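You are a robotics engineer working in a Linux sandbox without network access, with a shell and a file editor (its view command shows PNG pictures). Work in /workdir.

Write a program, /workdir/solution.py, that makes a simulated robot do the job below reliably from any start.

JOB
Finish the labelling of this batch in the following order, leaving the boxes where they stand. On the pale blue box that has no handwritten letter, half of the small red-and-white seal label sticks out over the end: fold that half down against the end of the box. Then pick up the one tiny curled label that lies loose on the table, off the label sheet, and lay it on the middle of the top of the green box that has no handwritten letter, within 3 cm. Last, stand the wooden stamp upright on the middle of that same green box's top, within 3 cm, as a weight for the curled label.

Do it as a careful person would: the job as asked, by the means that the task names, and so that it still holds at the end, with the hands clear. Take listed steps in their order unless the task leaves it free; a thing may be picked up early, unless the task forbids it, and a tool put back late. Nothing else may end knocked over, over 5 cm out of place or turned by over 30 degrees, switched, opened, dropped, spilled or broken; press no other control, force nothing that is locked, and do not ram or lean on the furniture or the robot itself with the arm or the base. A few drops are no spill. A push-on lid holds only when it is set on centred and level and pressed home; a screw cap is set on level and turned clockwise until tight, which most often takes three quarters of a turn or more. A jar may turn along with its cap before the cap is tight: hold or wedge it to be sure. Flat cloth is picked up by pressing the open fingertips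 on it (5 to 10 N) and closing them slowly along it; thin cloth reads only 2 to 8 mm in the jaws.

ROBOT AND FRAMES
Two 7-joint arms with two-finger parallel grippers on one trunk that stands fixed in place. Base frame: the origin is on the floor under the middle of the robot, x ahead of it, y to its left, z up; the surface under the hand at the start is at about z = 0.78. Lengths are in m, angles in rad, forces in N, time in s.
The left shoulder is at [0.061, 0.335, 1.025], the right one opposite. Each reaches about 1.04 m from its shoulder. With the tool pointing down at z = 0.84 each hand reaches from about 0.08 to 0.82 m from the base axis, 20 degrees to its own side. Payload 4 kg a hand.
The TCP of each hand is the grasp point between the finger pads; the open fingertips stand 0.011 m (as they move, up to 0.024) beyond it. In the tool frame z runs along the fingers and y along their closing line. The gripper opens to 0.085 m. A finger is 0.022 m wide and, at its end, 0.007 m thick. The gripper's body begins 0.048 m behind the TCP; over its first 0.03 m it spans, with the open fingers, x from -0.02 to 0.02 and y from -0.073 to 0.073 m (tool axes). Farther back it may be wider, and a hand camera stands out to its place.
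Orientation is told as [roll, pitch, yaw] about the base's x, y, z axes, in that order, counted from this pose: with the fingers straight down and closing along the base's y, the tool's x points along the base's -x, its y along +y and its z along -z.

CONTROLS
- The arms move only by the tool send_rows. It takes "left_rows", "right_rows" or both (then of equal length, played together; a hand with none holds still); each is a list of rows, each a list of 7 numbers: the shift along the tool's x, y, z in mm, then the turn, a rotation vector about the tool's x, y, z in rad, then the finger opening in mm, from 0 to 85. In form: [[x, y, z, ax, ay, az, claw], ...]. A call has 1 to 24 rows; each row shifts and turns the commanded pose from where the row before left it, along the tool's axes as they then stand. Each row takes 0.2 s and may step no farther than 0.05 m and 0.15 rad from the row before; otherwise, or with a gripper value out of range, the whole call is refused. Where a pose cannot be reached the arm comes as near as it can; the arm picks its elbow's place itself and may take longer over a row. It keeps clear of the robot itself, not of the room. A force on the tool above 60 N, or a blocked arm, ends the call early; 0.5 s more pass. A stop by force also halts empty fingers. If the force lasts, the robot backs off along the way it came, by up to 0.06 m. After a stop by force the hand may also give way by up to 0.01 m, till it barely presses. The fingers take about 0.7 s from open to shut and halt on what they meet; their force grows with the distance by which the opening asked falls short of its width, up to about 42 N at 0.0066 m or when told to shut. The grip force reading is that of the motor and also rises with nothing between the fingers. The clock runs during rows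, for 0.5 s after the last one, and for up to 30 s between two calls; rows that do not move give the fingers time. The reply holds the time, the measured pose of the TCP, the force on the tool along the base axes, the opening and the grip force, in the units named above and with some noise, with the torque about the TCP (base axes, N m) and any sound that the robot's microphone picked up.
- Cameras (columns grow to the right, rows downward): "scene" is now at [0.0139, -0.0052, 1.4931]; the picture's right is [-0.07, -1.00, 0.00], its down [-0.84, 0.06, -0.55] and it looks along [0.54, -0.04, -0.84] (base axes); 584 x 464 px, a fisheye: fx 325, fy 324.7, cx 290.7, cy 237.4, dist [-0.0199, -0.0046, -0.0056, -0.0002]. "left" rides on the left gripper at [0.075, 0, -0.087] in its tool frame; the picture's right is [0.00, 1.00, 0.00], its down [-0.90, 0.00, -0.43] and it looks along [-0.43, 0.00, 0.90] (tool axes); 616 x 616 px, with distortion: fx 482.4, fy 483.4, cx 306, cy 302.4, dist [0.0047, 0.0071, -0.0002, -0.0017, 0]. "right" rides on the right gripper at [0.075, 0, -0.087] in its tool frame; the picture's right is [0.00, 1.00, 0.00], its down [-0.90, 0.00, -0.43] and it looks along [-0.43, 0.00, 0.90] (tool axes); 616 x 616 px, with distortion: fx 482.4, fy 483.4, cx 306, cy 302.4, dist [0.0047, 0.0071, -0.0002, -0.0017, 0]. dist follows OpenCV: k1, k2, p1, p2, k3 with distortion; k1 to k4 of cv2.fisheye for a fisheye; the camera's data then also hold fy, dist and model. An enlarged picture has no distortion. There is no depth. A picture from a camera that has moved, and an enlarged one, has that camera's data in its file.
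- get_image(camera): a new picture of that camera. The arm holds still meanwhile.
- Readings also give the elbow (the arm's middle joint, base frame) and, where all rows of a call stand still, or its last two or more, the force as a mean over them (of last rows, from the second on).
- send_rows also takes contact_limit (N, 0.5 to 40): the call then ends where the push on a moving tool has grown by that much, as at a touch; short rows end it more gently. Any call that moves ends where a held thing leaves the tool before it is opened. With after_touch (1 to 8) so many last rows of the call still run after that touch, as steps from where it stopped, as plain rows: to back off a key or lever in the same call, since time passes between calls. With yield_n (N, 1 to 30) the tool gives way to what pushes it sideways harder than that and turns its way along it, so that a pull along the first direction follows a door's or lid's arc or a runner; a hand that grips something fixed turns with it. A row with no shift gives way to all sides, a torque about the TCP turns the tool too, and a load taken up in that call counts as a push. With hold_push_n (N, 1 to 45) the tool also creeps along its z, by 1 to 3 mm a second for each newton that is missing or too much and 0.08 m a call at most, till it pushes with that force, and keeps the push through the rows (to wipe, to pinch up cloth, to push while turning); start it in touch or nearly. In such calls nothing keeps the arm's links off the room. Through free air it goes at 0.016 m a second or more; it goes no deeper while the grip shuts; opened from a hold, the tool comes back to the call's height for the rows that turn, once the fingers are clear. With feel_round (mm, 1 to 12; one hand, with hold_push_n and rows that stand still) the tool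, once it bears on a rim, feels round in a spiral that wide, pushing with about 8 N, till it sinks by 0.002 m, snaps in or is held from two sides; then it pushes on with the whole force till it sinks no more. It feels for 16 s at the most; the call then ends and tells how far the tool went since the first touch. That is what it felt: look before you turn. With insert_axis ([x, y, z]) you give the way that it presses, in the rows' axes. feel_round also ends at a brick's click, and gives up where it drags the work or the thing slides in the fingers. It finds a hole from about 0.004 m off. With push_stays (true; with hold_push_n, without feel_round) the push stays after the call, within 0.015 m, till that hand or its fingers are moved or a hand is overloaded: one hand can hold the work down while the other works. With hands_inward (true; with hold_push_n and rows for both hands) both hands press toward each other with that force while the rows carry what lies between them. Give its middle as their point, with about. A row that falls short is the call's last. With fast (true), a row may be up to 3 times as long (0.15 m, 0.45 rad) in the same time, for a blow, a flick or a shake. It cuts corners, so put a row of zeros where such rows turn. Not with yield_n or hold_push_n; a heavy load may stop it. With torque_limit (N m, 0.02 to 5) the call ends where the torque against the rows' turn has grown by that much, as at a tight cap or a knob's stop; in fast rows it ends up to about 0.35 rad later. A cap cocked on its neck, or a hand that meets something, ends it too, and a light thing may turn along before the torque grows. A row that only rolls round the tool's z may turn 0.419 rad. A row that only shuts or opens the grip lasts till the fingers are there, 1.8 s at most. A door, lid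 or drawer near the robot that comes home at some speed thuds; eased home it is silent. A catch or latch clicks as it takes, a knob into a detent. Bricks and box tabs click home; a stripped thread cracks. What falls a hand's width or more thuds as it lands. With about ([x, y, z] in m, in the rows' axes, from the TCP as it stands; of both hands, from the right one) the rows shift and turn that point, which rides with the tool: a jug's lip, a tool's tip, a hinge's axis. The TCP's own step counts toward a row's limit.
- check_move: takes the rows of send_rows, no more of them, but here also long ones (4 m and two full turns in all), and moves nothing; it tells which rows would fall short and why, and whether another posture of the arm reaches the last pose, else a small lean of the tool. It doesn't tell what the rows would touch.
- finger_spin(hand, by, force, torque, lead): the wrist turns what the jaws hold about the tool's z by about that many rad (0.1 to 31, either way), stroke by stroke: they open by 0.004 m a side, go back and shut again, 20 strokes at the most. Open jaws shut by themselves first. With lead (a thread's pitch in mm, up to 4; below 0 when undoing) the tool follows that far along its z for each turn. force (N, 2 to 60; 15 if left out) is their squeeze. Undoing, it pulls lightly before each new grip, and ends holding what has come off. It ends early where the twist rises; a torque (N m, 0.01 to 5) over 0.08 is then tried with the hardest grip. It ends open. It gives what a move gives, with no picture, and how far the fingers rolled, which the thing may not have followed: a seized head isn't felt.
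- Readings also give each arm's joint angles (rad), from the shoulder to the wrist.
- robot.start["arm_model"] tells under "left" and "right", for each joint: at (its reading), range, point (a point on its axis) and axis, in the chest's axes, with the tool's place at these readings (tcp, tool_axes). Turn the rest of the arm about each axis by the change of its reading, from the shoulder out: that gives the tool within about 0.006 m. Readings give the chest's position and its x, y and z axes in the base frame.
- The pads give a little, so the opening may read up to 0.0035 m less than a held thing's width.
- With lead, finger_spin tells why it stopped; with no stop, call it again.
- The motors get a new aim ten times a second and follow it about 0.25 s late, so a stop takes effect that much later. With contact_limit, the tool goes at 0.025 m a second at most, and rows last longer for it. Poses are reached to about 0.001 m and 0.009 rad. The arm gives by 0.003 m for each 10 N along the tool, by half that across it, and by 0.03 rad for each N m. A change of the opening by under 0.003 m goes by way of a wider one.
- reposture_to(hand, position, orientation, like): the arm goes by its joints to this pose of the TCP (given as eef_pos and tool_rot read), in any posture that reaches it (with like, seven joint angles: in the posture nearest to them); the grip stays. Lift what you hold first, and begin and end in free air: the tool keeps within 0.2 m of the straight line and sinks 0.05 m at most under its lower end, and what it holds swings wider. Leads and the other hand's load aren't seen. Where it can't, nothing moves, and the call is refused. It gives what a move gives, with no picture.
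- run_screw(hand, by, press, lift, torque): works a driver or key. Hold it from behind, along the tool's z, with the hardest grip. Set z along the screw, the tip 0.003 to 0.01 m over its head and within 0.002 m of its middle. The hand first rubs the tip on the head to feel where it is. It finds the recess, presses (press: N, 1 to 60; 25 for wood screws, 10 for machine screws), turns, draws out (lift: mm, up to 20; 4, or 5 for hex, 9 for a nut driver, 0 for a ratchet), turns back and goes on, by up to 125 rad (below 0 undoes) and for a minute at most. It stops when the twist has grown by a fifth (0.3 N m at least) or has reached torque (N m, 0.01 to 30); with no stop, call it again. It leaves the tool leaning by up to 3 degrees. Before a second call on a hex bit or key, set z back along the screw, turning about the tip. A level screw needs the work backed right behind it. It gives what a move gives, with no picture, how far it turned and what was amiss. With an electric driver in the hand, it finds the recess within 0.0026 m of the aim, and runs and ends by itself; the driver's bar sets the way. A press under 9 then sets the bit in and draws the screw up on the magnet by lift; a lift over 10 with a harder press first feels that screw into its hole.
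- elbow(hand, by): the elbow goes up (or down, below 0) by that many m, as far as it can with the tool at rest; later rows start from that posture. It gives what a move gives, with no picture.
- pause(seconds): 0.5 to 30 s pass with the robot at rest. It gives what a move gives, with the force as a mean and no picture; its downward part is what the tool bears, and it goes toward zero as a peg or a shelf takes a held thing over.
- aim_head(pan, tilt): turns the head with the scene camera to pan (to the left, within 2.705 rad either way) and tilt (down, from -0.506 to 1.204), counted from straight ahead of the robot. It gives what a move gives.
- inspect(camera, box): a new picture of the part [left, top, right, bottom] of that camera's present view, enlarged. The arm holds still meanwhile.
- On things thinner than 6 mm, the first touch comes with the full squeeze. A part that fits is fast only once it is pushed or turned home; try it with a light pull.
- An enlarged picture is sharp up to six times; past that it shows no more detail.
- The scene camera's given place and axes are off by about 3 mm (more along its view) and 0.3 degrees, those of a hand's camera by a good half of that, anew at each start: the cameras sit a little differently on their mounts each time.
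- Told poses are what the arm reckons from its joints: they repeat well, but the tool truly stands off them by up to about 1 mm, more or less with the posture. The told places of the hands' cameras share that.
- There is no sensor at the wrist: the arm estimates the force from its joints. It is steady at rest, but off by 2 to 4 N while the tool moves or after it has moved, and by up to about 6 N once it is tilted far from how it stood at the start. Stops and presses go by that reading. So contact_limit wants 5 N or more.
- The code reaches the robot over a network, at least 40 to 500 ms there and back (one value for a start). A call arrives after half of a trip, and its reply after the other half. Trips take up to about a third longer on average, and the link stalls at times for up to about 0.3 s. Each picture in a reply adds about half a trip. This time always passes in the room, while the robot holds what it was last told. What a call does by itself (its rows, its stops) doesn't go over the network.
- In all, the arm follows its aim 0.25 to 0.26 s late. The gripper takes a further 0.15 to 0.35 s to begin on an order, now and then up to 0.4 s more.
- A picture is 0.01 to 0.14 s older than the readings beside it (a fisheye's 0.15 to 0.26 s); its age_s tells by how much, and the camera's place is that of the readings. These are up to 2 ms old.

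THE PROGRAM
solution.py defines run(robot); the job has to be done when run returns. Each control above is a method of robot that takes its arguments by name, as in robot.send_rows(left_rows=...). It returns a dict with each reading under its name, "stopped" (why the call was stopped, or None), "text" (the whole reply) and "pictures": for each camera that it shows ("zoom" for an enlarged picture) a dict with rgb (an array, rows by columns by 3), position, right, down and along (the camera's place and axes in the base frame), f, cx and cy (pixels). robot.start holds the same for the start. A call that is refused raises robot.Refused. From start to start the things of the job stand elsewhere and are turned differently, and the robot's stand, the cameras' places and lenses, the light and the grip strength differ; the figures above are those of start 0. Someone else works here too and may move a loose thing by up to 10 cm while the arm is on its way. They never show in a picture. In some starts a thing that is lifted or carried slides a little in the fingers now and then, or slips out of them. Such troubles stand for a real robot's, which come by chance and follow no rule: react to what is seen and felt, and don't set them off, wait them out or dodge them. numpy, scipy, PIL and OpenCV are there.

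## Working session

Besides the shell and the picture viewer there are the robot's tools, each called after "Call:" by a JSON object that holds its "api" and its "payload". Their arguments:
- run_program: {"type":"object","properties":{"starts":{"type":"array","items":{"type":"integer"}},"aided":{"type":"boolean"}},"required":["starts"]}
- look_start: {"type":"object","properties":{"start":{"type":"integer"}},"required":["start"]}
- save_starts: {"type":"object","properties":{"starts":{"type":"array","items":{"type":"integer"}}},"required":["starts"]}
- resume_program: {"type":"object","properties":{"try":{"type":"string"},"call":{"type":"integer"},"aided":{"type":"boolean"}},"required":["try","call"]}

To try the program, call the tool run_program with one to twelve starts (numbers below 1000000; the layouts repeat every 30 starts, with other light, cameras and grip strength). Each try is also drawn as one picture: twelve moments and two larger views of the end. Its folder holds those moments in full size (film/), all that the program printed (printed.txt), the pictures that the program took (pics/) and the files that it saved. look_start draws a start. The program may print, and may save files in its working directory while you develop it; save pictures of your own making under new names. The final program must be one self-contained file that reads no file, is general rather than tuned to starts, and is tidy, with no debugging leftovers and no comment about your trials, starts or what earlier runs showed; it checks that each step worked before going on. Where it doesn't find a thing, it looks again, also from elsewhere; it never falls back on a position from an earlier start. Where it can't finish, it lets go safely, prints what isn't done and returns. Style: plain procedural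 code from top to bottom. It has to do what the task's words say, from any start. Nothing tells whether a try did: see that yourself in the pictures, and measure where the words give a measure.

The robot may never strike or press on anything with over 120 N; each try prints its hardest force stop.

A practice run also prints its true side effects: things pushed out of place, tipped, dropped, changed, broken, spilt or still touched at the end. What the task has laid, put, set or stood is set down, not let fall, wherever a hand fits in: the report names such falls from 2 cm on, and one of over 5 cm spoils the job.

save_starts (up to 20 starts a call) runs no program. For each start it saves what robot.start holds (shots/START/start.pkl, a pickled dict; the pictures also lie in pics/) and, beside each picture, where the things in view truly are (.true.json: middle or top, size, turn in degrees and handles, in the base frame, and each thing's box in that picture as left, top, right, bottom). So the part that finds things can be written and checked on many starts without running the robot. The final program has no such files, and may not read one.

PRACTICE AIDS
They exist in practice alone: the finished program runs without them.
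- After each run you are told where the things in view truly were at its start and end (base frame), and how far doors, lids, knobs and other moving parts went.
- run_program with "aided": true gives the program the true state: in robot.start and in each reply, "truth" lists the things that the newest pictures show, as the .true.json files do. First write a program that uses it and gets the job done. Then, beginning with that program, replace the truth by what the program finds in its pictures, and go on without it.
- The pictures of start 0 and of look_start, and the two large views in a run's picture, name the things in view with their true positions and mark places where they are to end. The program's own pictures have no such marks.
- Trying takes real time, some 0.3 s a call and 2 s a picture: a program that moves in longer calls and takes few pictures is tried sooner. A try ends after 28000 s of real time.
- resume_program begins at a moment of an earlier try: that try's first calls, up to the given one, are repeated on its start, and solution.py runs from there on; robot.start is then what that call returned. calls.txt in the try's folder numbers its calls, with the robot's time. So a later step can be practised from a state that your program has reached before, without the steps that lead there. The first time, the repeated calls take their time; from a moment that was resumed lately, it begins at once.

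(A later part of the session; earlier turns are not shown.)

Call:
{"api": "run_program", "payload": {"starts": [1021,2044,3065,4088,5111,6133,7154,8176,9197,10219,11242,12265]}}

```text
start 1021: the program ran to its end; ended at 127 s after 101 calls; force stops 0; side effects: none; picture: runs/014_start1021/film.png
truly, at the start (base frame, m): seal end of the loosely sealed speaker box middle [0.657, -0.271, 0.907], turned to 22.0 degrees (shut 0.0, open 90.0); curled stray label middle [0.588, 0.128, 0.78], turned 115.0 degrees; face of the half-sealed charger box top [0.566, 0.03, 0.816], turned 2.0 degrees; rubber stamp middle [0.377, 0.02, 0.819], turned -90.0 degrees; seal label middle [0.655, -0.271, 0.899], turned 95.0 degrees; flap of the loosely sealed speaker box middle [0.657, -0.272, 0.874], turned to -0.0 degrees (shut 0.0, open 70.0); seal label middle [0.657, -0.182, 0.899], turned 94.0 degrees; seal end of the sealed speaker box marked f middle [0.661, -0.182, 0.903], turned to 90.0 degrees (shut 0.0, open 90.0); flap of the sealed speaker box marked f middle [0.658, -0.181, 0.874], turned to -0.0 degrees (shut 0.0, open 70.0); seal label middle [0.657, -0.269, 0.837], turned 96.0 degrees; flap of the sealed speaker box marked e middle [0.658, -0.266, 0.812], turned to 0.0 degrees (shut 0.0, open 70.0); seal label middle [0.657, -0.179, 0.837], turned 97.0 degrees; loosely sealed speaker box middle [0.722, -0.266, 0.872], turned -85.0 degrees; pocket speaker middle [0.728, -0.266, 0.867], turned -85.0 degrees; flap of the sealed speaker box marked d middle [0.659, -0.18, 0.812], turned to 0.0 degrees (shut 0.0, open 70.0); sealed speaker box marked f middle [0.723, -0.176, 0.872], turned -86.0 degrees
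truly, at the end (base frame, m): curled stray label middle [0.566, 0.031, 0.816], turned 114.0 degrees; face of the half-sealed charger box top [0.566, 0.03, 0.816], turned 2.0 degrees; rubber stamp middle [0.572, 0.031, 0.855], turned -76.0 degrees; flap of the loosely sealed speaker box middle [0.657, -0.272, 0.874], turned to -0.0 degrees (shut 0.0, open 70.0); flap of the sealed speaker box marked e middle [0.658, -0.266, 0.812], turned to 0.0 degrees (shut 0.0, open 70.0); loosely sealed speaker box middle [0.722, -0.266, 0.872], turned -85.0 degrees
truly, parts that move: seal end of the loosely sealed speaker box turns from 0 (shut) to 90 (open) degrees: 22 at the start, 22 to 90.2 on the way, 90.2 at the end; flap of the loosely sealed speaker box turns from 0 (shut) to 70 (open) degrees: -0 at the start, -0 to -0 on the way, -0 at the end; seal end of the sealed speaker box marked f turns from 0 (shut) to 90 (open) degrees: 90 at the start, 90 to 90 on the way, 90 at the end; flap of the sealed speaker box marked f turns from 0 (shut) to 70 (open) degrees: -0 at the start, -0 to -0 on the way, -0 at the end; flap of the sealed speaker box marked e turns from 0 (shut) to 70 (open) degrees: 0 at the start, 0 to 0 on the way, 0 at the end; flap of the sealed speaker box marked d turns from 0 (shut) to 70 (open) degrees: 0 at the start, 0 to 0 on the way, 0 at the end; rear flap of the half-sealed charger box turns from 0 (shut) to 70 (open) degrees: 0 at the start, 0 to 0 on the way, 0 at the end; flap of the half-sealed charger box turns from 0 (shut) to 70 (open) degrees: 0 at the start, 0 to 0 on the way, 0 at the end
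The job is done.

start 2044: the program ran to its end; ended at 140 s after 101 calls; force stops 0; side effects: none; picture: runs/014_start2044/film.png
truly, at the start (base frame, m): seal end of the loosely sealed speaker box middle [0.807, -0.271, 0.907], turned to 22.0 degrees (shut 0.0, open 90.0); curled stray label middle [0.738, 0.129, 0.78], turned 115.0 degrees; face of the half-sealed charger box top [0.716, 0.03, 0.816], turned 2.0 degrees; rubber stamp middle [0.522, -0.383, 0.819], turned -90.0 degrees; rear flap of the half-sealed charger box middle [0.713, 0.104, 0.796], turned to 0.0 degrees (shut 0.0, open 70.0); half-sealed charger box middle [0.716, 0.03, 0.798], turned 2.0 degrees; curled stray label end middle [0.744, 0.131, 0.784], turned to -64.0 degrees (shut 0.0, open 90.0); flap of the half-sealed charger box middle [0.719, -0.044, 0.797], turned to 0.0 degrees (shut 0.0, open 70.0); seal label middle [0.721, -0.046, 0.785], turned 2.0 degrees; seal label middle [0.798, -0.058, 0.82], turned -83.0 degrees; label sheet middle [0.806, 0.175, 0.78], turned -83.0 degrees; flap of the sealed charger box marked c middle [0.802, -0.071, 0.832], turned to 0.0 degrees (shut 0.0, open 70.0)
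truly, at the end (base frame, m): curled stray label middle [0.715, 0.031, 0.816], turned 115.0 degrees; face of the half-sealed charger box top [0.716, 0.03, 0.816], turned 2.0 degrees; rubber stamp middle [0.72, 0.035, 0.855], turned -54.0 degrees
truly, parts that move: seal end of the loosely sealed speaker box turns from 0 (shut) to 90 (open) degrees: 22 at the start, 22 to 90.7 on the way, 90.2 at the end; rear flap of the half-sealed charger box turns from 0 (shut) to 70 (open) degrees: 0 at the start, 0 to 0 on the way, 0 at the end; curled stray label end turns from 0 (shut) to 90 (open) degrees: -64 at the start, -90.5 to 0.4 on the way, 0.1 at the end; flap of the half-sealed charger box turns from 0 (shut) to 70 (open) degrees: 0 at the start, 0 to 0 on the way, 0 at the end; flap of the sealed charger box marked c turns from 0 (shut) to 70 (open) degrees: 0 at the start, 0 to 0 on the way, 0 at the end; seal end of the sealed speaker box marked f turns from 0 (shut) to 90 (open) degrees: 90 at the start, 90 to 90 on the way, 90 at the end; flap of the loosely sealed speaker box turns from 0 (shut) to 70 (open) degrees: -0 at the start, -0 to -0 on the way, -0 at the end; flap of the sealed speaker box marked f turns from 0 (shut) to 70 (open) degrees: -0 at the start, -0 to -0 on the way, -0 at the end
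The job is done.

start 3065: the program ran to its end; ended at 142 s after 100 calls; force stops 0; side effects: none; picture: runs/014_start3065/film.png
truly, at the start (base frame, m): seal end of the loosely sealed speaker box middle [0.807, -0.321, 0.907], turned to 22.0 degrees (shut 0.0, open 90.0); curled stray label middle [0.738, 0.079, 0.78], turned 115.0 degrees; face of the half-sealed charger box top [0.716, -0.02, 0.816], turned 2.0 degrees; rubber stamp middle [0.501, -0.324, 0.819], turned -90.0 degrees; rear flap of the half-sealed charger box middle [0.713, 0.054, 0.796], turned to 0.0 degrees (shut 0.0, open 70.0); half-sealed charger box middle [0.716, -0.02, 0.798], turned 2.0 degrees; curled stray label end middle [0.744, 0.081, 0.784], turned to -64.0 degrees (shut 0.0, open 90.0); seal label middle [0.805, -0.321, 0.899], turned 95.0 degrees; flap of the half-sealed charger box middle [0.719, -0.094, 0.797], turned to 0.0 degrees (shut 0.0, open 70.0); flap of the loosely sealed speaker box middle [0.807, -0.322, 0.874], turned to -0.0 degrees (shut 0.0, open 70.0); seal label middle [0.807, -0.232, 0.899], turned 94.0 degrees; seal end of the sealed speaker box marked f middle [0.811, -0.232, 0.903], turned to 90.0 degrees (shut 0.0, open 90.0)
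truly, at the end (base frame, m): curled stray label middle [0.715, -0.019, 0.816], turned 113.0 degrees; face of the half-sealed charger box top [0.716, -0.02, 0.816], turned 2.0 degrees; rubber stamp middle [0.72, -0.017, 0.855], turned -66.0 degrees; flap of the loosely sealed speaker box middle [0.807, -0.322, 0.874], turned to -0.0 degrees (shut 0.0, open 70.0)
truly, parts that move: seal end of the loosely sealed speaker box turns from 0 (shut) to 90 (open) degrees: 22 at the start, 22 to 90.1 on the way, 90.1 at the end; rear flap of the half-sealed charger box turns from 0 (shut) to 70 (open) degrees: 0 at the start, 0 to 0 on the way, 0 at the end; curled stray label end turns from 0 (shut) to 90 (open) degrees: -64 at the start, -92.5 to -0 on the way, -0.1 at the end; flap of the half-sealed charger box turns from 0 (shut) to 70 (open) degrees: 0 at the start, 0 to 0 on the way, 0 at the end; flap of the loosely sealed speaker box turns from 0 (shut) to 70 (open) degrees: -0 at the start, -0 to -0 on the way, -0 at the end; seal end of the sealed speaker box marked f turns from 0 (shut) to 90 (open) degrees: 90 at the start, 90 to 90 on the way, 90 at the end; flap of the sealed speaker box marked f turns from 0 (shut) to 70 (open) degrees: -0 at the start, -0 to -0 on the way, -0 at the end; flap of the sealed speaker box marked e turns from 0 (shut) to 70 (open) degrees: 0 at the start, 0 to 0 on the way, 0 at the end
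The job is done.

start 4088: the program ran to its end; ended at 314 s after 196 calls; force stops 0; side effects: none; picture: runs/014_start4088/film.png
truly, at the start (base frame, m): seal end of the loosely sealed speaker box middle [0.757, -0.321, 0.907], turned to 22.0 degrees (shut 0.0, open 90.0); curled stray label middle [0.688, 0.078, 0.78], turned 115.0 degrees; face of the half-sealed charger box top [0.666, -0.02, 0.816], turned 2.0 degrees; rubber stamp middle [0.596, -0.236, 0.819], turned -90.0 degrees; rear flap of the half-sealed charger box middle [0.663, 0.054, 0.796], turned to 0.0 degrees (shut 0.0, open 70.0); half-sealed charger box middle [0.666, -0.02, 0.798], turned 2.0 degrees; seal label middle [0.755, -0.321, 0.899], turned 95.0 degrees; curled stray label end middle [0.694, 0.081, 0.784], turned to -64.0 degrees (shut 0.0, open 90.0); seal label middle [0.757, -0.232, 0.899], turned 94.0 degrees; seal end of the sealed speaker box marked f middle [0.761, -0.232, 0.903], turned to 90.0 degrees (shut 0.0, open 90.0); flap of the loosely sealed speaker box middle [0.757, -0.322, 0.874], turned to -0.0 degrees (shut 0.0, open 70.0); flap of the sealed speaker box marked f middle [0.758, -0.231, 0.874], turned to -0.0 degrees (shut 0.0, open 70.0); flap of the half-sealed charger box middle [0.669, -0.094, 0.797], turned to 0.0 degrees (shut 0.0, open 70.0); seal label middle [0.757, -0.319, 0.837], turned 96.0 degrees; seal label middle [0.757, -0.229, 0.837], turned 97.0 degrees; label sheet middle [0.756, 0.125, 0.78], turned -83.0 degrees
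truly, at the end (base frame, m): curled stray label middle [0.678, 0.075, 0.785], turned 113.0 degrees; face of the half-sealed charger box top [0.666, -0.02, 0.816], turned 2.0 degrees; rubber stamp middle [0.596, -0.236, 0.819], turned -90.0 degrees; flap of the loosely sealed speaker box middle [0.757, -0.322, 0.874], turned to -0.0 degrees (shut 0.0, open 70.0); flap of the sealed speaker box marked e middle [0.758, -0.316, 0.812], turned to 0.0 degrees (shut 0.0, open 70.0)
truly, parts that move: seal end of the loosely sealed speaker box turns from 0 (shut) to 90 (open) degrees: 22 at the start, 22 to 90.2 on the way, 90.2 at the end; rear flap of the half-sealed charger box turns from 0 (shut) to 70 (open) degrees: 0 at the start, 0 to 0 on the way, 0 at the end; curled stray label end turns from 0 (shut) to 90 (open) degrees: -64 at the start, -91.9 to -64 on the way, -91.9 at the end; seal end of the sealed speaker box marked f turns from 0 (shut) to 90 (open) degrees: 90 at the start, 90 to 90 on the way, 90 at the end; flap of the loosely sealed speaker box turns from 0 (shut) to 70 (open) degrees: -0 at the start, -0 to -0 on the way, -0 at the end; flap of the sealed speaker box marked f turns from 0 (shut) to 70 (open) degrees: -0 at the start, -0 to -0 on the way, -0 at the end; flap of the half-sealed charger box turns from 0 (shut) to 70 (open) degrees: 0 at the start, 0 to 0 on the way, 0 at the end; flap of the sealed speaker box marked e turns from 0 (shut) to 70 (open) degrees: 0 at the start, 0 to 0 on the way, 0 at the end
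Trouble in lay_label: stopped in row 7 (left hand): the held thing left the tool; the commanded pose is now the measured one.
Trouble in lay_label: the curled label was not found.
Trouble in lay_label: the curled label was not found.
Trouble in lay_label: the curled label was not found.
Not done: laying the label on the green box, standing the stamp on it.

start 5111: the program ran to its end; ended at 150 s after 105 calls; force stops 0; side effects: none; picture: runs/014_start5111/film.png
truly, at the start (base frame, m): seal end of the loosely sealed speaker box middle [0.807, -0.171, 0.907], turned to 22.0 degrees (shut 0.0, open 90.0); curled stray label middle [0.738, 0.228, 0.78], turned 115.0 degrees; face of the half-sealed charger box top [0.716, 0.13, 0.816], turned 2.0 degrees; rubber stamp middle [0.428, -0.078, 0.819], turned -90.0 degrees; half-sealed charger box middle [0.716, 0.13, 0.798], turned 2.0 degrees; flap of the half-sealed charger box middle [0.719, 0.056, 0.797], turned to 0.0 degrees (shut 0.0, open 70.0); curled stray label end middle [0.744, 0.231, 0.784], turned to -64.0 degrees (shut 0.0, open 90.0)
truly, at the end (base frame, m): curled stray label middle [0.715, 0.131, 0.816], turned 115.0 degrees; face of the half-sealed charger box top [0.716, 0.13, 0.816], turned 2.0 degrees; rubber stamp middle [0.721, 0.131, 0.855], turned -60.0 degrees
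truly, parts that move: seal end of the loosely sealed speaker box turns from 0 (shut) to 90 (open) degrees: 22 at the start, 22 to 90.3 on the way, 90.2 at the end; flap of the half-sealed charger box turns from 0 (shut) to 70 (open) degrees: 0 at the start, 0 to 0 on the way, 0 at the end; curled stray label end turns from 0 (shut) to 90 (open) degrees: -64 at the start, -90.1 to 0 on the way, -0.1 at the end; seal end of the sealed speaker box marked f turns from 0 (shut) to 90 (open) degrees: 90 at the start, 90 to 90 on the way, 90 at the end; flap of the loosely sealed speaker box turns from 0 (shut) to 70 (open) degrees: -0 at the start, -0 to -0 on the way, -0 at the end; flap of the sealed speaker box marked f turns from 0 (shut) to 70 (open) degrees: -0 at the start, -0 to -0 on the way, -0 at the end; flap of the sealed speaker box marked e turns from 0 (shut) to 70 (open) degrees: 0 at the start, 0 to 0 on the way, 0 at the end; flap of the sealed speaker box marked d turns from 0 (shut) to 70 (open) degrees: 0 at the start, 0 to 0 on the way, 0 at the end
The job is done.

start 6133: the program ran to its end; ended at 151 s after 100 calls; force stops 0; side effects: none; picture: runs/014_start6133/film.png
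truly, at the start (base frame, m): curled stray label middle [0.738, 0.178, 0.78], turned 115.0 degrees; face of the half-sealed charger box top [0.716, 0.08, 0.816], turned 2.0 degrees; rubber stamp middle [0.478, -0.292, 0.819], turned -90.0 degrees; flap of the loosely sealed speaker box middle [0.807, -0.222, 0.874], turned to -0.0 degrees (shut 0.0, open 70.0); flap of the sealed speaker box marked f middle [0.808, -0.131, 0.874], turned to -0.0 degrees (shut 0.0, open 70.0); seal label middle [0.807, -0.219, 0.837], turned 96.0 degrees; seal label middle [0.807, -0.129, 0.837], turned 97.0 degrees; flap of the sealed speaker box marked e middle [0.808, -0.216, 0.812], turned to 0.0 degrees (shut 0.0, open 70.0); rear flap of the half-sealed charger box middle [0.713, 0.154, 0.796], turned to 0.0 degrees (shut 0.0, open 70.0); half-sealed charger box middle [0.716, 0.08, 0.798], turned 2.0 degrees; flap of the sealed speaker box marked d middle [0.809, -0.13, 0.812], turned to 0.0 degrees (shut 0.0, open 70.0); flap of the half-sealed charger box middle [0.719, 0.006, 0.797], turned to 0.0 degrees (shut 0.0, open 70.0); loosely sealed speaker box middle [0.872, -0.216, 0.872], turned -85.0 degrees; curled stray label end middle [0.744, 0.181, 0.784], turned to -64.0 degrees (shut 0.0, open 90.0); flap of the sealed charger box marked c middle [0.802, -0.022, 0.832], turned to 0.0 degrees (shut 0.0, open 70.0); sealed speaker box marked f middle [0.873, -0.126, 0.872], turned -86.0 degrees
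truly, at the end (base frame, m): curled stray label middle [0.713, 0.081, 0.816], turned 115.0 degrees; face of the half-sealed charger box top [0.716, 0.08, 0.816], turned 2.0 degrees; rubber stamp middle [0.72, 0.086, 0.855], turned -64.0 degrees
truly, parts that move: flap of the loosely sealed speaker box turns from 0 (shut) to 70 (open) degrees: -0 at the start, -0 to 0.1 on the way, 0.1 at the end; flap of the sealed speaker box marked f turns from 0 (shut) to 70 (open) degrees: -0 at the start, -0 to -0 on the way, -0 at the end; flap of the sealed speaker box marked e turns from 0 (shut) to 70 (open) degrees: 0 at the start, 0 to 0 on the way, 0 at the end; rear flap of the half-sealed charger box turns from 0 (shut) to 70 (open) degrees: 0 at the start, 0 to 0 on the way, 0 at the end; flap of the sealed speaker box marked d turns from 0 (shut) to 70 (open) degrees: 0 at the start, 0 to 0 on the way, 0 at the end; flap of the half-sealed charger box turns from 0 (shut) to 70 (open) degrees: 0 at the start, 0 to 0 on the way, 0 at the end; curled stray label end turns from 0 (shut) to 90 (open) degrees: -64 at the start, -89.4 to 0.2 on the way, 0.2 at the end; flap of the sealed charger box marked c turns from 0 (shut) to 70 (open) degrees: 0 at the start, 0 to 0 on the way, 0 at the end
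The job is done.

start 7154: the program ran to its end; ended at 134 s after 101 calls; force stops 0; side effects: none; picture: runs/014_start7154/film.png
truly, at the start (base frame, m): curled stray label middle [0.638, 0.178, 0.78], turned 115.0 degrees; face of the half-sealed charger box top [0.616, 0.08, 0.816], turned 2.0 degrees; rubber stamp middle [0.49, 0.091, 0.819], turned -90.0 degrees; half-sealed charger box middle [0.616, 0.08, 0.798], turned 2.0 degrees; curled stray label end middle [0.644, 0.181, 0.784], turned to -64.0 degrees (shut 0.0, open 90.0); flap of the sealed charger box marked c middle [0.702, -0.022, 0.832], turned to 0.0 degrees (shut 0.0, open 70.0); seal label middle [0.698, -0.008, 0.82], turned -83.0 degrees; seal end of the sealed charger box marked b middle [0.701, -0.019, 0.816], turned to 90.3 degrees (shut 0.0, open 90.0); seal label middle [0.696, -0.019, 0.811], turned 97.0 degrees; flap of the sealed charger box marked b middle [0.698, -0.019, 0.799], turned to 0.0 degrees (shut 0.0, open 70.0); label sheet middle [0.706, 0.225, 0.78], turned -83.0 degrees; flap of the sealed speaker box marked f middle [0.708, -0.131, 0.874], turned to -0.0 degrees (shut 0.0, open 70.0); sealed charger box marked c middle [0.775, -0.013, 0.833], turned -84.0 degrees; second strip of backing paper middle [0.738, 0.229, 0.78], turned to -4.0 degrees (shut 0.0, open 100.0); end of the label in the tenth column of the first  middle [0.757, 0.171, 0.781], turned to -0.0 degrees (shut 0.0, open 90.0); end of the label in the ninth column of the first  middle [0.756, 0.184, 0.781], turned to -0.0 degrees (shut 0.0, open 90.0)
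truly, at the end (base frame, m): curled stray label middle [0.614, 0.081, 0.816], turned 115.0 degrees; face of the half-sealed charger box top [0.616, 0.08, 0.816], turned 2.0 degrees; rubber stamp middle [0.621, 0.083, 0.855], turned -84.0 degrees; flap of the loosely sealed speaker box middle [0.707, -0.222, 0.874], turned to -0.0 degrees (shut 0.0, open 70.0)
truly, parts that move: curled stray label end turns from 0 (shut) to 90 (open) degrees: -64 at the start, -90.9 to -9.9 on the way, -10 at the end; flap of the sealed charger box marked c turns from 0 (shut) to 70 (open) degrees: 0 at the start, 0 to 0 on the way, 0 at the end; seal end of the sealed charger box marked b turns from 0 (shut) to 90 (open) degrees: 90.3 at the start, 90.3 to 90.3 on the way, 90.3 at the end; flap of the sealed charger box marked b turns from 0 (shut) to 70 (open) degrees: 0 at the start, 0 to 0 on the way, 0 at the end; flap of the sealed speaker box marked f turns from 0 (shut) to 70 (open) degrees: -0 at the start, -0 to -0 on the way, -0 at the end; second strip of backing paper turns from 0 (shut) to 100 (open) degrees: -4 at the start, -4 to -4 on the way, -4 at the end; end of the label in the tenth column of the first  turns from 0 (shut) to 90 (open) degrees: -0 at the start, -0 to -0 on the way, -0 at the end; end of the label in the ninth column of the first  turns from 0 (shut) to 90 (open) degrees: -0 at the start, -0 to -0 on the way, -0 at the end
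The job is done.

start 8176: the program ran to its end; ended at 158 s after 101 calls; force stops 0; side effects: none; picture: runs/014_start8176/film.png
truly, at the start (base frame, m): seal end of the loosely sealed speaker box middle [0.707, -0.271, 0.907], turned to 22.0 degrees (shut 0.0, open 90.0); curled stray label middle [0.638, 0.128, 0.78], turned 115.0 degrees; face of the half-sealed charger box top [0.616, 0.03, 0.816], turned 2.0 degrees; rubber stamp middle [0.61, -0.116, 0.819], turned -90.0 degrees; rear flap of the half-sealed charger box middle [0.613, 0.104, 0.796], turned to 0.0 degrees (shut 0.0, open 70.0); half-sealed charger box middle [0.616, 0.03, 0.798], turned 2.0 degrees; curled stray label end middle [0.644, 0.131, 0.784], turned to -64.0 degrees (shut 0.0, open 90.0); flap of the half-sealed charger box middle [0.619, -0.044, 0.797], turned to 0.0 degrees (shut 0.0, open 70.0); seal label middle [0.705, -0.271, 0.899], turned 95.0 degrees; label sheet middle [0.706, 0.175, 0.78], turned -83.0 degrees; seal label middle [0.707, -0.182, 0.899], turned 94.0 degrees; seal end of the sealed speaker box marked f middle [0.711, -0.182, 0.903], turned to 90.0 degrees (shut 0.0, open 90.0); flap of the sealed charger box marked c middle [0.702, -0.072, 0.832], turned to 0.0 degrees (shut 0.0, open 70.0); flap of the loosely sealed speaker box middle [0.707, -0.272, 0.874], turned to -0.0 degrees (shut 0.0, open 70.0); seal label middle [0.696, -0.069, 0.811], turned 97.0 degrees; second strip of backing paper middle [0.738, 0.179, 0.78], turned to -4.0 degrees (shut 0.0, open 100.0)
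truly, at the end (base frame, m): curled stray label middle [0.613, 0.03, 0.816], turned 115.0 degrees; face of the half-sealed charger box top [0.616, 0.03, 0.816], turned 2.0 degrees; rubber stamp middle [0.619, 0.032, 0.855], turned -80.0 degrees; flap of the loosely sealed speaker box middle [0.707, -0.272, 0.874], turned to 0.0 degrees (shut 0.0, open 70.0); flap of the sealed speaker box marked e middle [0.708, -0.266, 0.812], turned to 0.0 degrees (shut 0.0, open 70.0)
truly, parts that move: seal end of the loosely sealed speaker box turns from 0 (shut) to 90 (open) degrees: 22 at the start, 22 to 90.8 on the way, 90.6 at the end; rear flap of the half-sealed charger box turns from 0 (shut) to 70 (open) degrees: 0 at the start, 0 to 0 on the way, 0 at the end; curled stray label end turns from 0 (shut) to 90 (open) degrees: -64 at the start, -90.6 to -0.1 on the way, -0.1 at the end; flap of the half-sealed charger box turns from 0 (shut) to 70 (open) degrees: 0 at the start, 0 to 0 on the way, 0 at the end; seal end of the sealed speaker box marked f turns from 0 (shut) to 90 (open) degrees: 90 at the start, 90 to 90 on the way, 90 at the end; flap of the sealed charger box marked c turns from 0 (shut) to 70 (open) degrees: 0 at the start, 0 to 0 on the way, 0 at the end; flap of the loosely sealed speaker box turns from 0 (shut) to 70 (open) degrees: -0 at the start, -0 to -0 on the way, 0 at the end; second strip of backing paper turns from 0 (shut) to 100 (open) degrees: -4 at the start, -4 to -4 on the way, -4 at the end
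The job is done.

start 9197: the program ran to its end; ended at 141 s after 101 calls; force stops 0; side effects: none; picture: runs/014_start9197/film.png
truly, at the start (base frame, m): seal end of the loosely sealed speaker box middle [0.657, -0.271, 0.907], turned to 22.0 degrees (shut 0.0, open 90.0); curled stray label middle [0.588, 0.128, 0.78], turned 115.0 degrees; face of the half-sealed charger box top [0.566, 0.03, 0.816], turned 2.0 degrees; rubber stamp middle [0.528, -0.227, 0.819], turned -90.0 degrees; seal label middle [0.655, -0.271, 0.899], turned 95.0 degrees; flap of the loosely sealed speaker box middle [0.657, -0.272, 0.874], turned to -0.0 degrees (shut 0.0, open 70.0); rear flap of the half-sealed charger box middle [0.563, 0.104, 0.796], turned to 0.0 degrees (shut 0.0, open 70.0); seal label middle [0.657, -0.182, 0.899], turned 94.0 degrees; seal end of the sealed speaker box marked f middle [0.661, -0.182, 0.903], turned to 90.0 degrees (shut 0.0, open 90.0); seal label middle [0.657, -0.269, 0.837], turned 96.0 degrees; half-sealed charger box middle [0.566, 0.03, 0.798], turned 2.0 degrees; flap of the sealed speaker box marked f middle [0.658, -0.181, 0.874], turned to -0.0 degrees (shut 0.0, open 70.0); curled stray label end middle [0.594, 0.131, 0.784], turned to -64.0 degrees (shut 0.0, open 90.0); flap of the sealed speaker box marked e middle [0.658, -0.266, 0.812], turned to 0.0 degrees (shut 0.0, open 70.0); seal label middle [0.657, -0.179, 0.837], turned 97.0 degrees; flap of the half-sealed charger box middle [0.569, -0.044, 0.797], turned to 0.0 degrees (shut 0.0, open 70.0)
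truly, at the end (base frame, m): curled stray label middle [0.563, 0.031, 0.816], turned 115.0 degrees; face of the half-sealed charger box top [0.566, 0.03, 0.816], turned 2.0 degrees; rubber stamp middle [0.57, 0.033, 0.855], turned -67.0 degrees; flap of the loosely sealed speaker box middle [0.657, -0.272, 0.874], turned to 0.0 degrees (shut 0.0, open 70.0); flap of the sealed speaker box marked e middle [0.658, -0.266, 0.812], turned to 0.0 degrees (shut 0.0, open 70.0); loosely sealed speaker box middle [0.722, -0.266, 0.872], turned -85.0 degrees
truly, parts that move: seal end of the loosely sealed speaker box turns from 0 (shut) to 90 (open) degrees: 22 at the start, 22 to 90.1 on the way, 90.1 at the end; flap of the loosely sealed speaker box turns from 0 (shut) to 70 (open) degrees: -0 at the start, -0 to -0 on the way, 0 at the end; rear flap of the half-sealed charger box turns from 0 (shut) to 70 (open) degrees: 0 at the start, 0 to 0 on the way, 0 at the end; seal end of the sealed speaker box marked f turns from 0 (shut) to 90 (open) degrees: 90 at the start, 90 to 90 on the way, 90 at the end; flap of the sealed speaker box marked f turns from 0 (shut) to 70 (open) degrees: -0 at the start, -0 to -0 on the way, -0 at the end; curled stray label end turns from 0 (shut) to 90 (open) degrees: -64 at the start, -90.5 to 0.4 on the way, 0.1 at the end; flap of the sealed speaker box marked e turns from 0 (shut) to 70 (open) degrees: 0 at the start, 0 to 0 on the way, 0 at the end; flap of the half-sealed charger box turns from 0 (shut) to 70 (open) degrees: 0 at the start, 0 to 0 on the way, 0 at the end
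The job is done.

start 10219: the program ran to its end; ended at 124 s after 101 calls; force stops 0; side effects: none; picture: runs/014_start10219/film.png
truly, at the start (base frame, m): seal end of the loosely sealed speaker box middle [0.707, -0.171, 0.907], turned to 22.0 degrees (shut 0.0, open 90.0); curled stray label middle [0.638, 0.228, 0.78], turned 115.0 degrees; face of the half-sealed charger box top [0.616, 0.13, 0.816], turned 2.0 degrees; rubber stamp middle [0.406, 0.07, 0.819], turned -90.0 degrees; seal label middle [0.705, -0.171, 0.899], turned 95.0 degrees; seal label middle [0.707, -0.082, 0.899], turned 94.0 degrees; seal end of the sealed speaker box marked f middle [0.711, -0.082, 0.903], turned to 90.0 degrees (shut 0.0, open 90.0); half-sealed charger box middle [0.616, 0.13, 0.798], turned 2.0 degrees; flap of the loosely sealed speaker box middle [0.707, -0.172, 0.874], turned to -0.0 degrees (shut 0.0, open 70.0); flap of the sealed speaker box marked f middle [0.708, -0.081, 0.874], turned to -0.0 degrees (shut 0.0, open 70.0); flap of the half-sealed charger box middle [0.619, 0.056, 0.797], turned to 0.0 degrees (shut 0.0, open 70.0); seal label middle [0.707, -0.169, 0.837], turned 96.0 degrees; seal label middle [0.707, -0.079, 0.837], turned 97.0 degrees; curled stray label end middle [0.644, 0.231, 0.784], turned to -64.0 degrees (shut 0.0, open 90.0); flap of the sealed speaker box marked e middle [0.708, -0.166, 0.812], turned to 0.0 degrees (shut 0.0, open 70.0); flap of the sealed speaker box marked d middle [0.709, -0.08, 0.812], turned to 0.0 degrees (shut 0.0, open 70.0)
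truly, at the end (base frame, m): curled stray label middle [0.614, 0.131, 0.816], turned 115.0 degrees; face of the half-sealed charger box top [0.616, 0.13, 0.816], turned 2.0 degrees; rubber stamp middle [0.621, 0.132, 0.855], turned -72.0 degrees; end of the label in the first column of the first  middle [0.742, 0.341, 0.781], turned to -0.0 degrees (shut 0.0, open 90.0); label in the first column of the first row middle [0.751, 0.343, 0.781], turned -83.0 degrees; end of the label in the second column of the first middle [0.744, 0.328, 0.781], turned to -0.0 degrees (shut 0.0, open 90.0); end of the label in the first column of the second middle [0.761, 0.344, 0.781], turned to 0.0 degrees (shut 0.0, open 90.0); label in the second column of the first row middle [0.753, 0.329, 0.781], turned -83.0 degrees
truly, parts that move: seal end of the loosely sealed speaker box turns from 0 (shut) to 90 (open) degrees: 22 at the start, 22 to 90 on the way, 90 at the end; seal end of the sealed speaker box marked f turns from 0 (shut) to 90 (open) degrees: 90 at the start, 90 to 90 on the way, 90 at the end; flap of the loosely sealed speaker box turns from 0 (shut) to 70 (open) degrees: -0 at the start, -0 to -0 on the way, -0 at the end; flap of the sealed speaker box marked f turns from 0 (shut) to 70 (open) degrees: -0 at the start, -0 to -0 on the way, -0 at the end; flap of the half-sealed charger box turns from 0 (shut) to 70 (open) degrees: 0 at the start, 0 to 0 on the way, 0 at the end; curled stray label end turns from 0 (shut) to 90 (open) degrees: -64 at the start, -100.9 to 0.1 on the way, 0 at the end; flap of the sealed speaker box marked e turns from 0 (shut) to 70 (open) degrees: 0 at the start, 0 to 0 on the way, 0 at the end; flap of the sealed speaker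 box marked d turns from 0 (shut) to 70 (open) degrees: 0 at the start, 0 to 0 on the way, 0 at the end
The job is done.

start 11242: the program ran to its end; ended at 207 s after 140 calls; force stops 0; side effects: none; picture: runs/014_start11242/film.png
truly, at the start (base frame, m): seal end of the loosely sealed speaker box middle [0.707, -0.121, 0.907], turned to 22.0 degrees (shut 0.0, open 90.0); curled stray label middle [0.638, 0.278, 0.78], turned 115.0 degrees; face of the half-sealed charger box top [0.616, 0.18, 0.816], turned 2.0 degrees; rubber stamp middle [0.435, 0.018, 0.819], turned -90.0 degrees; seal label middle [0.705, -0.121, 0.899], turned 95.0 degrees; flap of the loosely sealed speaker box middle [0.707, -0.122, 0.874], turned to -0.0 degrees (shut 0.0, open 70.0); seal label middle [0.707, -0.032, 0.899], turned 94.0 degrees; seal end of the sealed speaker box marked f middle [0.711, -0.032, 0.903], turned to 90.0 degrees (shut 0.0, open 90.0); seal label middle [0.707, -0.119, 0.837], turned 96.0 degrees; flap of the sealed speaker box marked f middle [0.708, -0.031, 0.874], turned to -0.0 degrees (shut 0.0, open 70.0); flap of the sealed speaker box marked e middle [0.708, -0.116, 0.812], turned to 0.0 degrees (shut 0.0, open 70.0); seal label middle [0.707, -0.029, 0.837], turned 97.0 degrees; half-sealed charger box middle [0.616, 0.18, 0.798], turned 2.0 degrees; flap of the sealed speaker box marked d middle [0.709, -0.03, 0.812], turned to 0.0 degrees (shut 0.0, open 70.0); loosely sealed speaker box middle [0.772, -0.116, 0.872], turned -85.0 degrees; flap of the half-sealed charger box middle [0.619, 0.106, 0.797], turned to 0.0 degrees (shut 0.0, open 70.0)
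truly, at the end (base frame, m): curled stray label middle [0.607, 0.191, 0.816], turned 118.0 degrees; face of the half-sealed charger box top [0.608, 0.177, 0.816], turned 6.0 degrees; rubber stamp middle [0.609, 0.19, 0.855], turned -66.0 degrees; end of the label in the first column of the first  middle [0.742, 0.391, 0.781], turned to -0.0 degrees (shut 0.0, open 90.0); label in the first column of the first row middle [0.751, 0.393, 0.781], turned -83.0 degrees; end of the label in the second column of the first middle [0.744, 0.378, 0.781], turned to -0.0 degrees (shut 0.0, open 90.0); label sheet middle [0.706, 0.325, 0.78], turned -83.0 degrees; end of the label in the first column of the second middle [0.761, 0.394, 0.781], turned to 0.0 degrees (shut 0.0, open 90.0); label in the second column of the first row middle [0.753, 0.379, 0.781], turned -83.0 degrees; end of the label in the third column of the first  middle [0.745, 0.365, 0.781], turned to -0.0 degrees (shut 0.0, open 90.0); label in the first column of the second row middle [0.77, 0.395, 0.781], turned -83.0 degrees; end of the label in the second column of the secon middle [0.763, 0.381, 0.781], turned to 0.0 degrees (shut 0.0, open 90.0); label in the third column of the first row middle [0.754, 0.366, 0.781], turned -83.0 degrees; end of the label in the fourth column of the first middle [0.747, 0.351, 0.781], turned to -0.0 degrees (shut 0.0, open 90.0); label in the second column of the second row middle [0.772, 0.382, 0.781], turned -83.0 degrees; end of the label in the first column of the third  middle [0.781, 0.397, 0.781], turned to 0.0 degrees (shut 0.0, open 90.0)
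truly, parts that move: seal end of the loosely sealed speaker box turns from 0 (shut) to 90 (open) degrees: 22 at the start, 22 to 90.1 on the way, 90.1 at the end; flap of the loosely sealed speaker box turns from 0 (shut) to 70 (open) degrees: -0 at the start, -0 to -0 on the way, -0 at the end; seal end of the sealed speaker box marked f turns from 0 (shut) to 90 (open) degrees: 90 at the start, 90 to 90 on the way, 90 at the end; flap of the sealed speaker box marked f turns from 0 (shut) to 70 (open) degrees: -0 at the start, -0 to -0 on the way, -0 at the end; flap of the sealed speaker box marked e turns from 0 (shut) to 70 (open) degrees: 0 at the start, 0 to 0 on the way, 0 at the end; flap of the sealed speaker box marked d turns from 0 (shut) to 70 (open) degrees: 0 at the start, 0 to 0 on the way, 0 at the end; flap of the half-sealed charger box turns from 0 (shut) to 70 (open) degrees: 0 at the start, 0 to 0 on the way, 0 at the end; end of the label in the first column of the first  turns from 0 (shut) to 90 (open) degrees: -0 at the start, -0 to -0 on the way, -0 at the end
Trouble in lay_label: stopped in row 2 (left hand): the held thing left the tool; the commanded pose is now the measured one.
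Trouble in lay_label: the label stayed behind.
Trouble in lay_label: the label stayed behind.
The job is done.

start 12265: the program ran to its end; ended at 145 s after 101 calls; force stops 0; side effects: none; picture: runs/014_start12265/film.png
truly, at the start (base frame, m): curled stray label middle [0.738, 0.179, 0.78], turned 115.0 degrees; face of the half-sealed charger box top [0.716, 0.08, 0.816], turned 2.0 degrees; rubber stamp middle [0.728, -0.134, 0.819], turned -90.0 degrees; half-sealed charger box middle [0.716, 0.08, 0.798], turned 2.0 degrees; curled stray label end middle [0.744, 0.181, 0.784], turned to -64.0 degrees (shut 0.0, open 90.0)
truly, at the end (base frame, m): curled stray label middle [0.715, 0.081, 0.816], turned 115.0 degrees; face of the half-sealed charger box top [0.716, 0.08, 0.816], turned 2.0 degrees; rubber stamp middle [0.722, 0.081, 0.855], turned -74.0 degrees
truly, parts that move: curled stray label end turns from 0 (shut) to 90 (open) degrees: -64 at the start, -89.9 to 0 on the way, -0.4 at the end; seal end of the loosely sealed speaker box turns from 0 (shut) to 90 (open) degrees: 22 at the start, 22 to 90.2 on the way, 90.2 at the end; flap of the loosely sealed speaker box turns from 0 (shut) to 70 (open) degrees: -0 at the start, -0 to -0 on the way, -0 at the end; flap of the sealed speaker box marked f turns from 0 (shut) to 70 (open) degrees: -0 at the start, -0 to -0 on the way, -0 at the end; flap of the sealed speaker box marked e turns from 0 (shut) to 70 (open) degrees: 0 at the start, 0 to 0 on the way, 0 at the end; flap of the sealed speaker box marked d turns from 0 (shut) to 70 (open) degrees: 0 at the start, 0 to 0 on the way, 0 at the end; flap of the sealed charger box marked c turns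 from 0 (shut) to 70 (open) degrees: 0 at the start, 0 to 0 on the way, 0 at the end; seal end of the sealed speaker box marked f turns from 0 (shut) to 90 (open) degrees: 90 at the start, 90 to 90 on the way, 90 at the end
The job is done.
```

```bash
cd /workdir; python3 dev/summ.py 014
```

```text
014_start1021 seal q [0.9, 0.89, 0.75, 0.91, 0.89] slope [1.12, 0.11] ink [69, 0, 88, 0] cov 0.95 lab q [0.9, 0.79] dl [6. 3.] st q [0.91, 0.93, 0.91] ds [[1.0, 0.0]] Jmax [0.9, 0.6, 1.8, 1.6, 2.8] [('l', 0.0)]
014_start10219 seal q [0.9, 0.89, 0.7, 0.92, 0.88] slope [1.09, 0.12] ink [64, 0, 87, 0] cov 0.95 lab q [0.92, 0.81] dl [3. 3.] st q [0.9, 0.92, 0.91] ds [[-1.0, 2.0]] Jmax [0.9, 0.7, 1.8, 1.6, 2.7] [('l', 0.0)]
014_start11242 seal q [0.9, 0.91, 0.72, 0.94, 0.9] slope [1.13, 0.07] ink [0, 62, 84, 0] cov 0.95 lab q [0.9, 0.76, 0.8, 0.8] dl [4. 1.] st q [0.91, 0.93, 0.92] ds [[-0.0, 0.0]] Jmax [0.9, 0.7, 1.6, 1.6, 2.7] [('l', 0.0)]
      PRINT Trouble in lay_label: stopped in row 2 (left hand): the held thing left the tool; the commanded pose is now the measured one.
      PRINT Trouble in lay_label: the label stayed behind.
      PRINT Trouble in lay_label: the label stayed behind.
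014_start12265 seal q [0.89, 0.86, 0.64, 0.93, 0.89] slope [1.14, 0.06] ink [52, 0, 0] cov 0.94 lab q [0.9, 0.7] dl [4. 3.] st q [0.89, 0.85, 0.83] ds [[1.0, -2.0]] Jmax [0.9, 0.8, 1.3, 1.8, 2.7] [('r', -0.31)]
014_start2044 seal q [0.89, 0.88, 0.35, 0.91, 0.87] slope [1.08, 0.12] ink [58, 0, 0] cov 0.94 lab q [0.92, 0.76] dl [5. 3.] st q [0.92, 0.91, 0.89] ds [[2.0, 1.0]] Jmax [0.9, 0.7, 2.0, 1.8, 2.7] [('r', -0.23)]
014_start3065 seal q [0.88, 0.83, 0.9, 0.88] slope [1.2, 0.04] ink [49, 0, 0] cov 0.96 lab q [0.88, 0.69] dl [5. 1.] st q [0.9, 0.89, 0.87] ds [[1.0, -1.0]] Jmax [0.9, 0.8, 2.0, 1.7, 2.9] [('r', -0.14)]
014_start4088 seal q [0.93, 0.9, 0.75, 0.95, 0.91] slope [1.16, 0.05] ink [60, 0, 92, 0] cov 0.95 lab q [0.91, 0.71, 0.7, 0.73, 0.72, 0.7, 0.74, 0.72, 0.7, 0.73] dl [5. 0.] st q [] ds [] Jmax [0.9, 0.7, 1.7, 1.8, 2.8] []
      PRINT Trouble in lay_label: stopped in row 7 (left hand): the held thing left the tool; the commanded pose is now the measured one.
      PRINT Trouble in lay_label: the curled label was not found.
      PRINT Trouble in lay_label: the curled label was not found.
      PRINT Trouble in lay_label: the curled label was not found.
      PRINT Not done: laying the label on the green box, standing the stamp on it.
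014_start5111 seal q [0.87, 0.84, 0.6, 0.93, 0.89] slope [1.16, 0.05] ink [56, 0, 0] cov 0.94 lab q [0.91, 0.74] dl [ 5. -1.] st q [0.9, 0.92, 0.91] ds [[-1.0, -2.0]] Jmax [0.9, 0.8, 1.7, 1.8, 2.8] [('l', -0.03)]
014_start6133 seal q [0.87, 0.85, 0.89, 0.86] slope [1.12, 0.11] ink [51, 0, 0] cov 0.96 lab q [0.88, 0.76] dl [6. 1.] st q [0.91, 0.88, 0.86] ds [[4.0, 0.0]] Jmax [0.9, 0.9, 2.2, 1.8, 2.7] [('r', -0.29)]
014_start7154 seal q [0.92, 0.9, 0.74, 0.94, 0.91] slope [1.21, 0.02] ink [60, 0, 91, 0] cov 0.94 lab q [0.92, 0.73] dl [2. 2.] st q [0.9, 0.91, 0.91] ds [[-2.0, 1.0]] Jmax [0.9, 0.6, 1.6, 1.6, 2.7] [('l', 0.0)]
014_start8176 seal q [0.91, 0.9, 0.76, 0.93, 0.9] slope [1.11, 0.08] ink [60, 0, 90, 0] cov 0.93 lab q [0.92, 0.79] dl [2. 3.] st q [0.9, 0.91, 0.88] ds [[1.0, -1.0]] Jmax [0.9, 0.7, 1.5, 1.7, 2.7] [('r', 0.0)]
014_start9197 seal q [0.89, 0.86, 0.4, 0.91, 0.9] slope [1.2, 0.04] ink [54, 0, 0] cov 0.96 lab q [0.88, 0.67] dl [ 6. -0.] st q [0.88, 0.89, 0.88] ds [[-0.0, -1.0]] Jmax [0.9, 0.7, 1.7, 1.7, 2.8] [('r', 0.0)]
```

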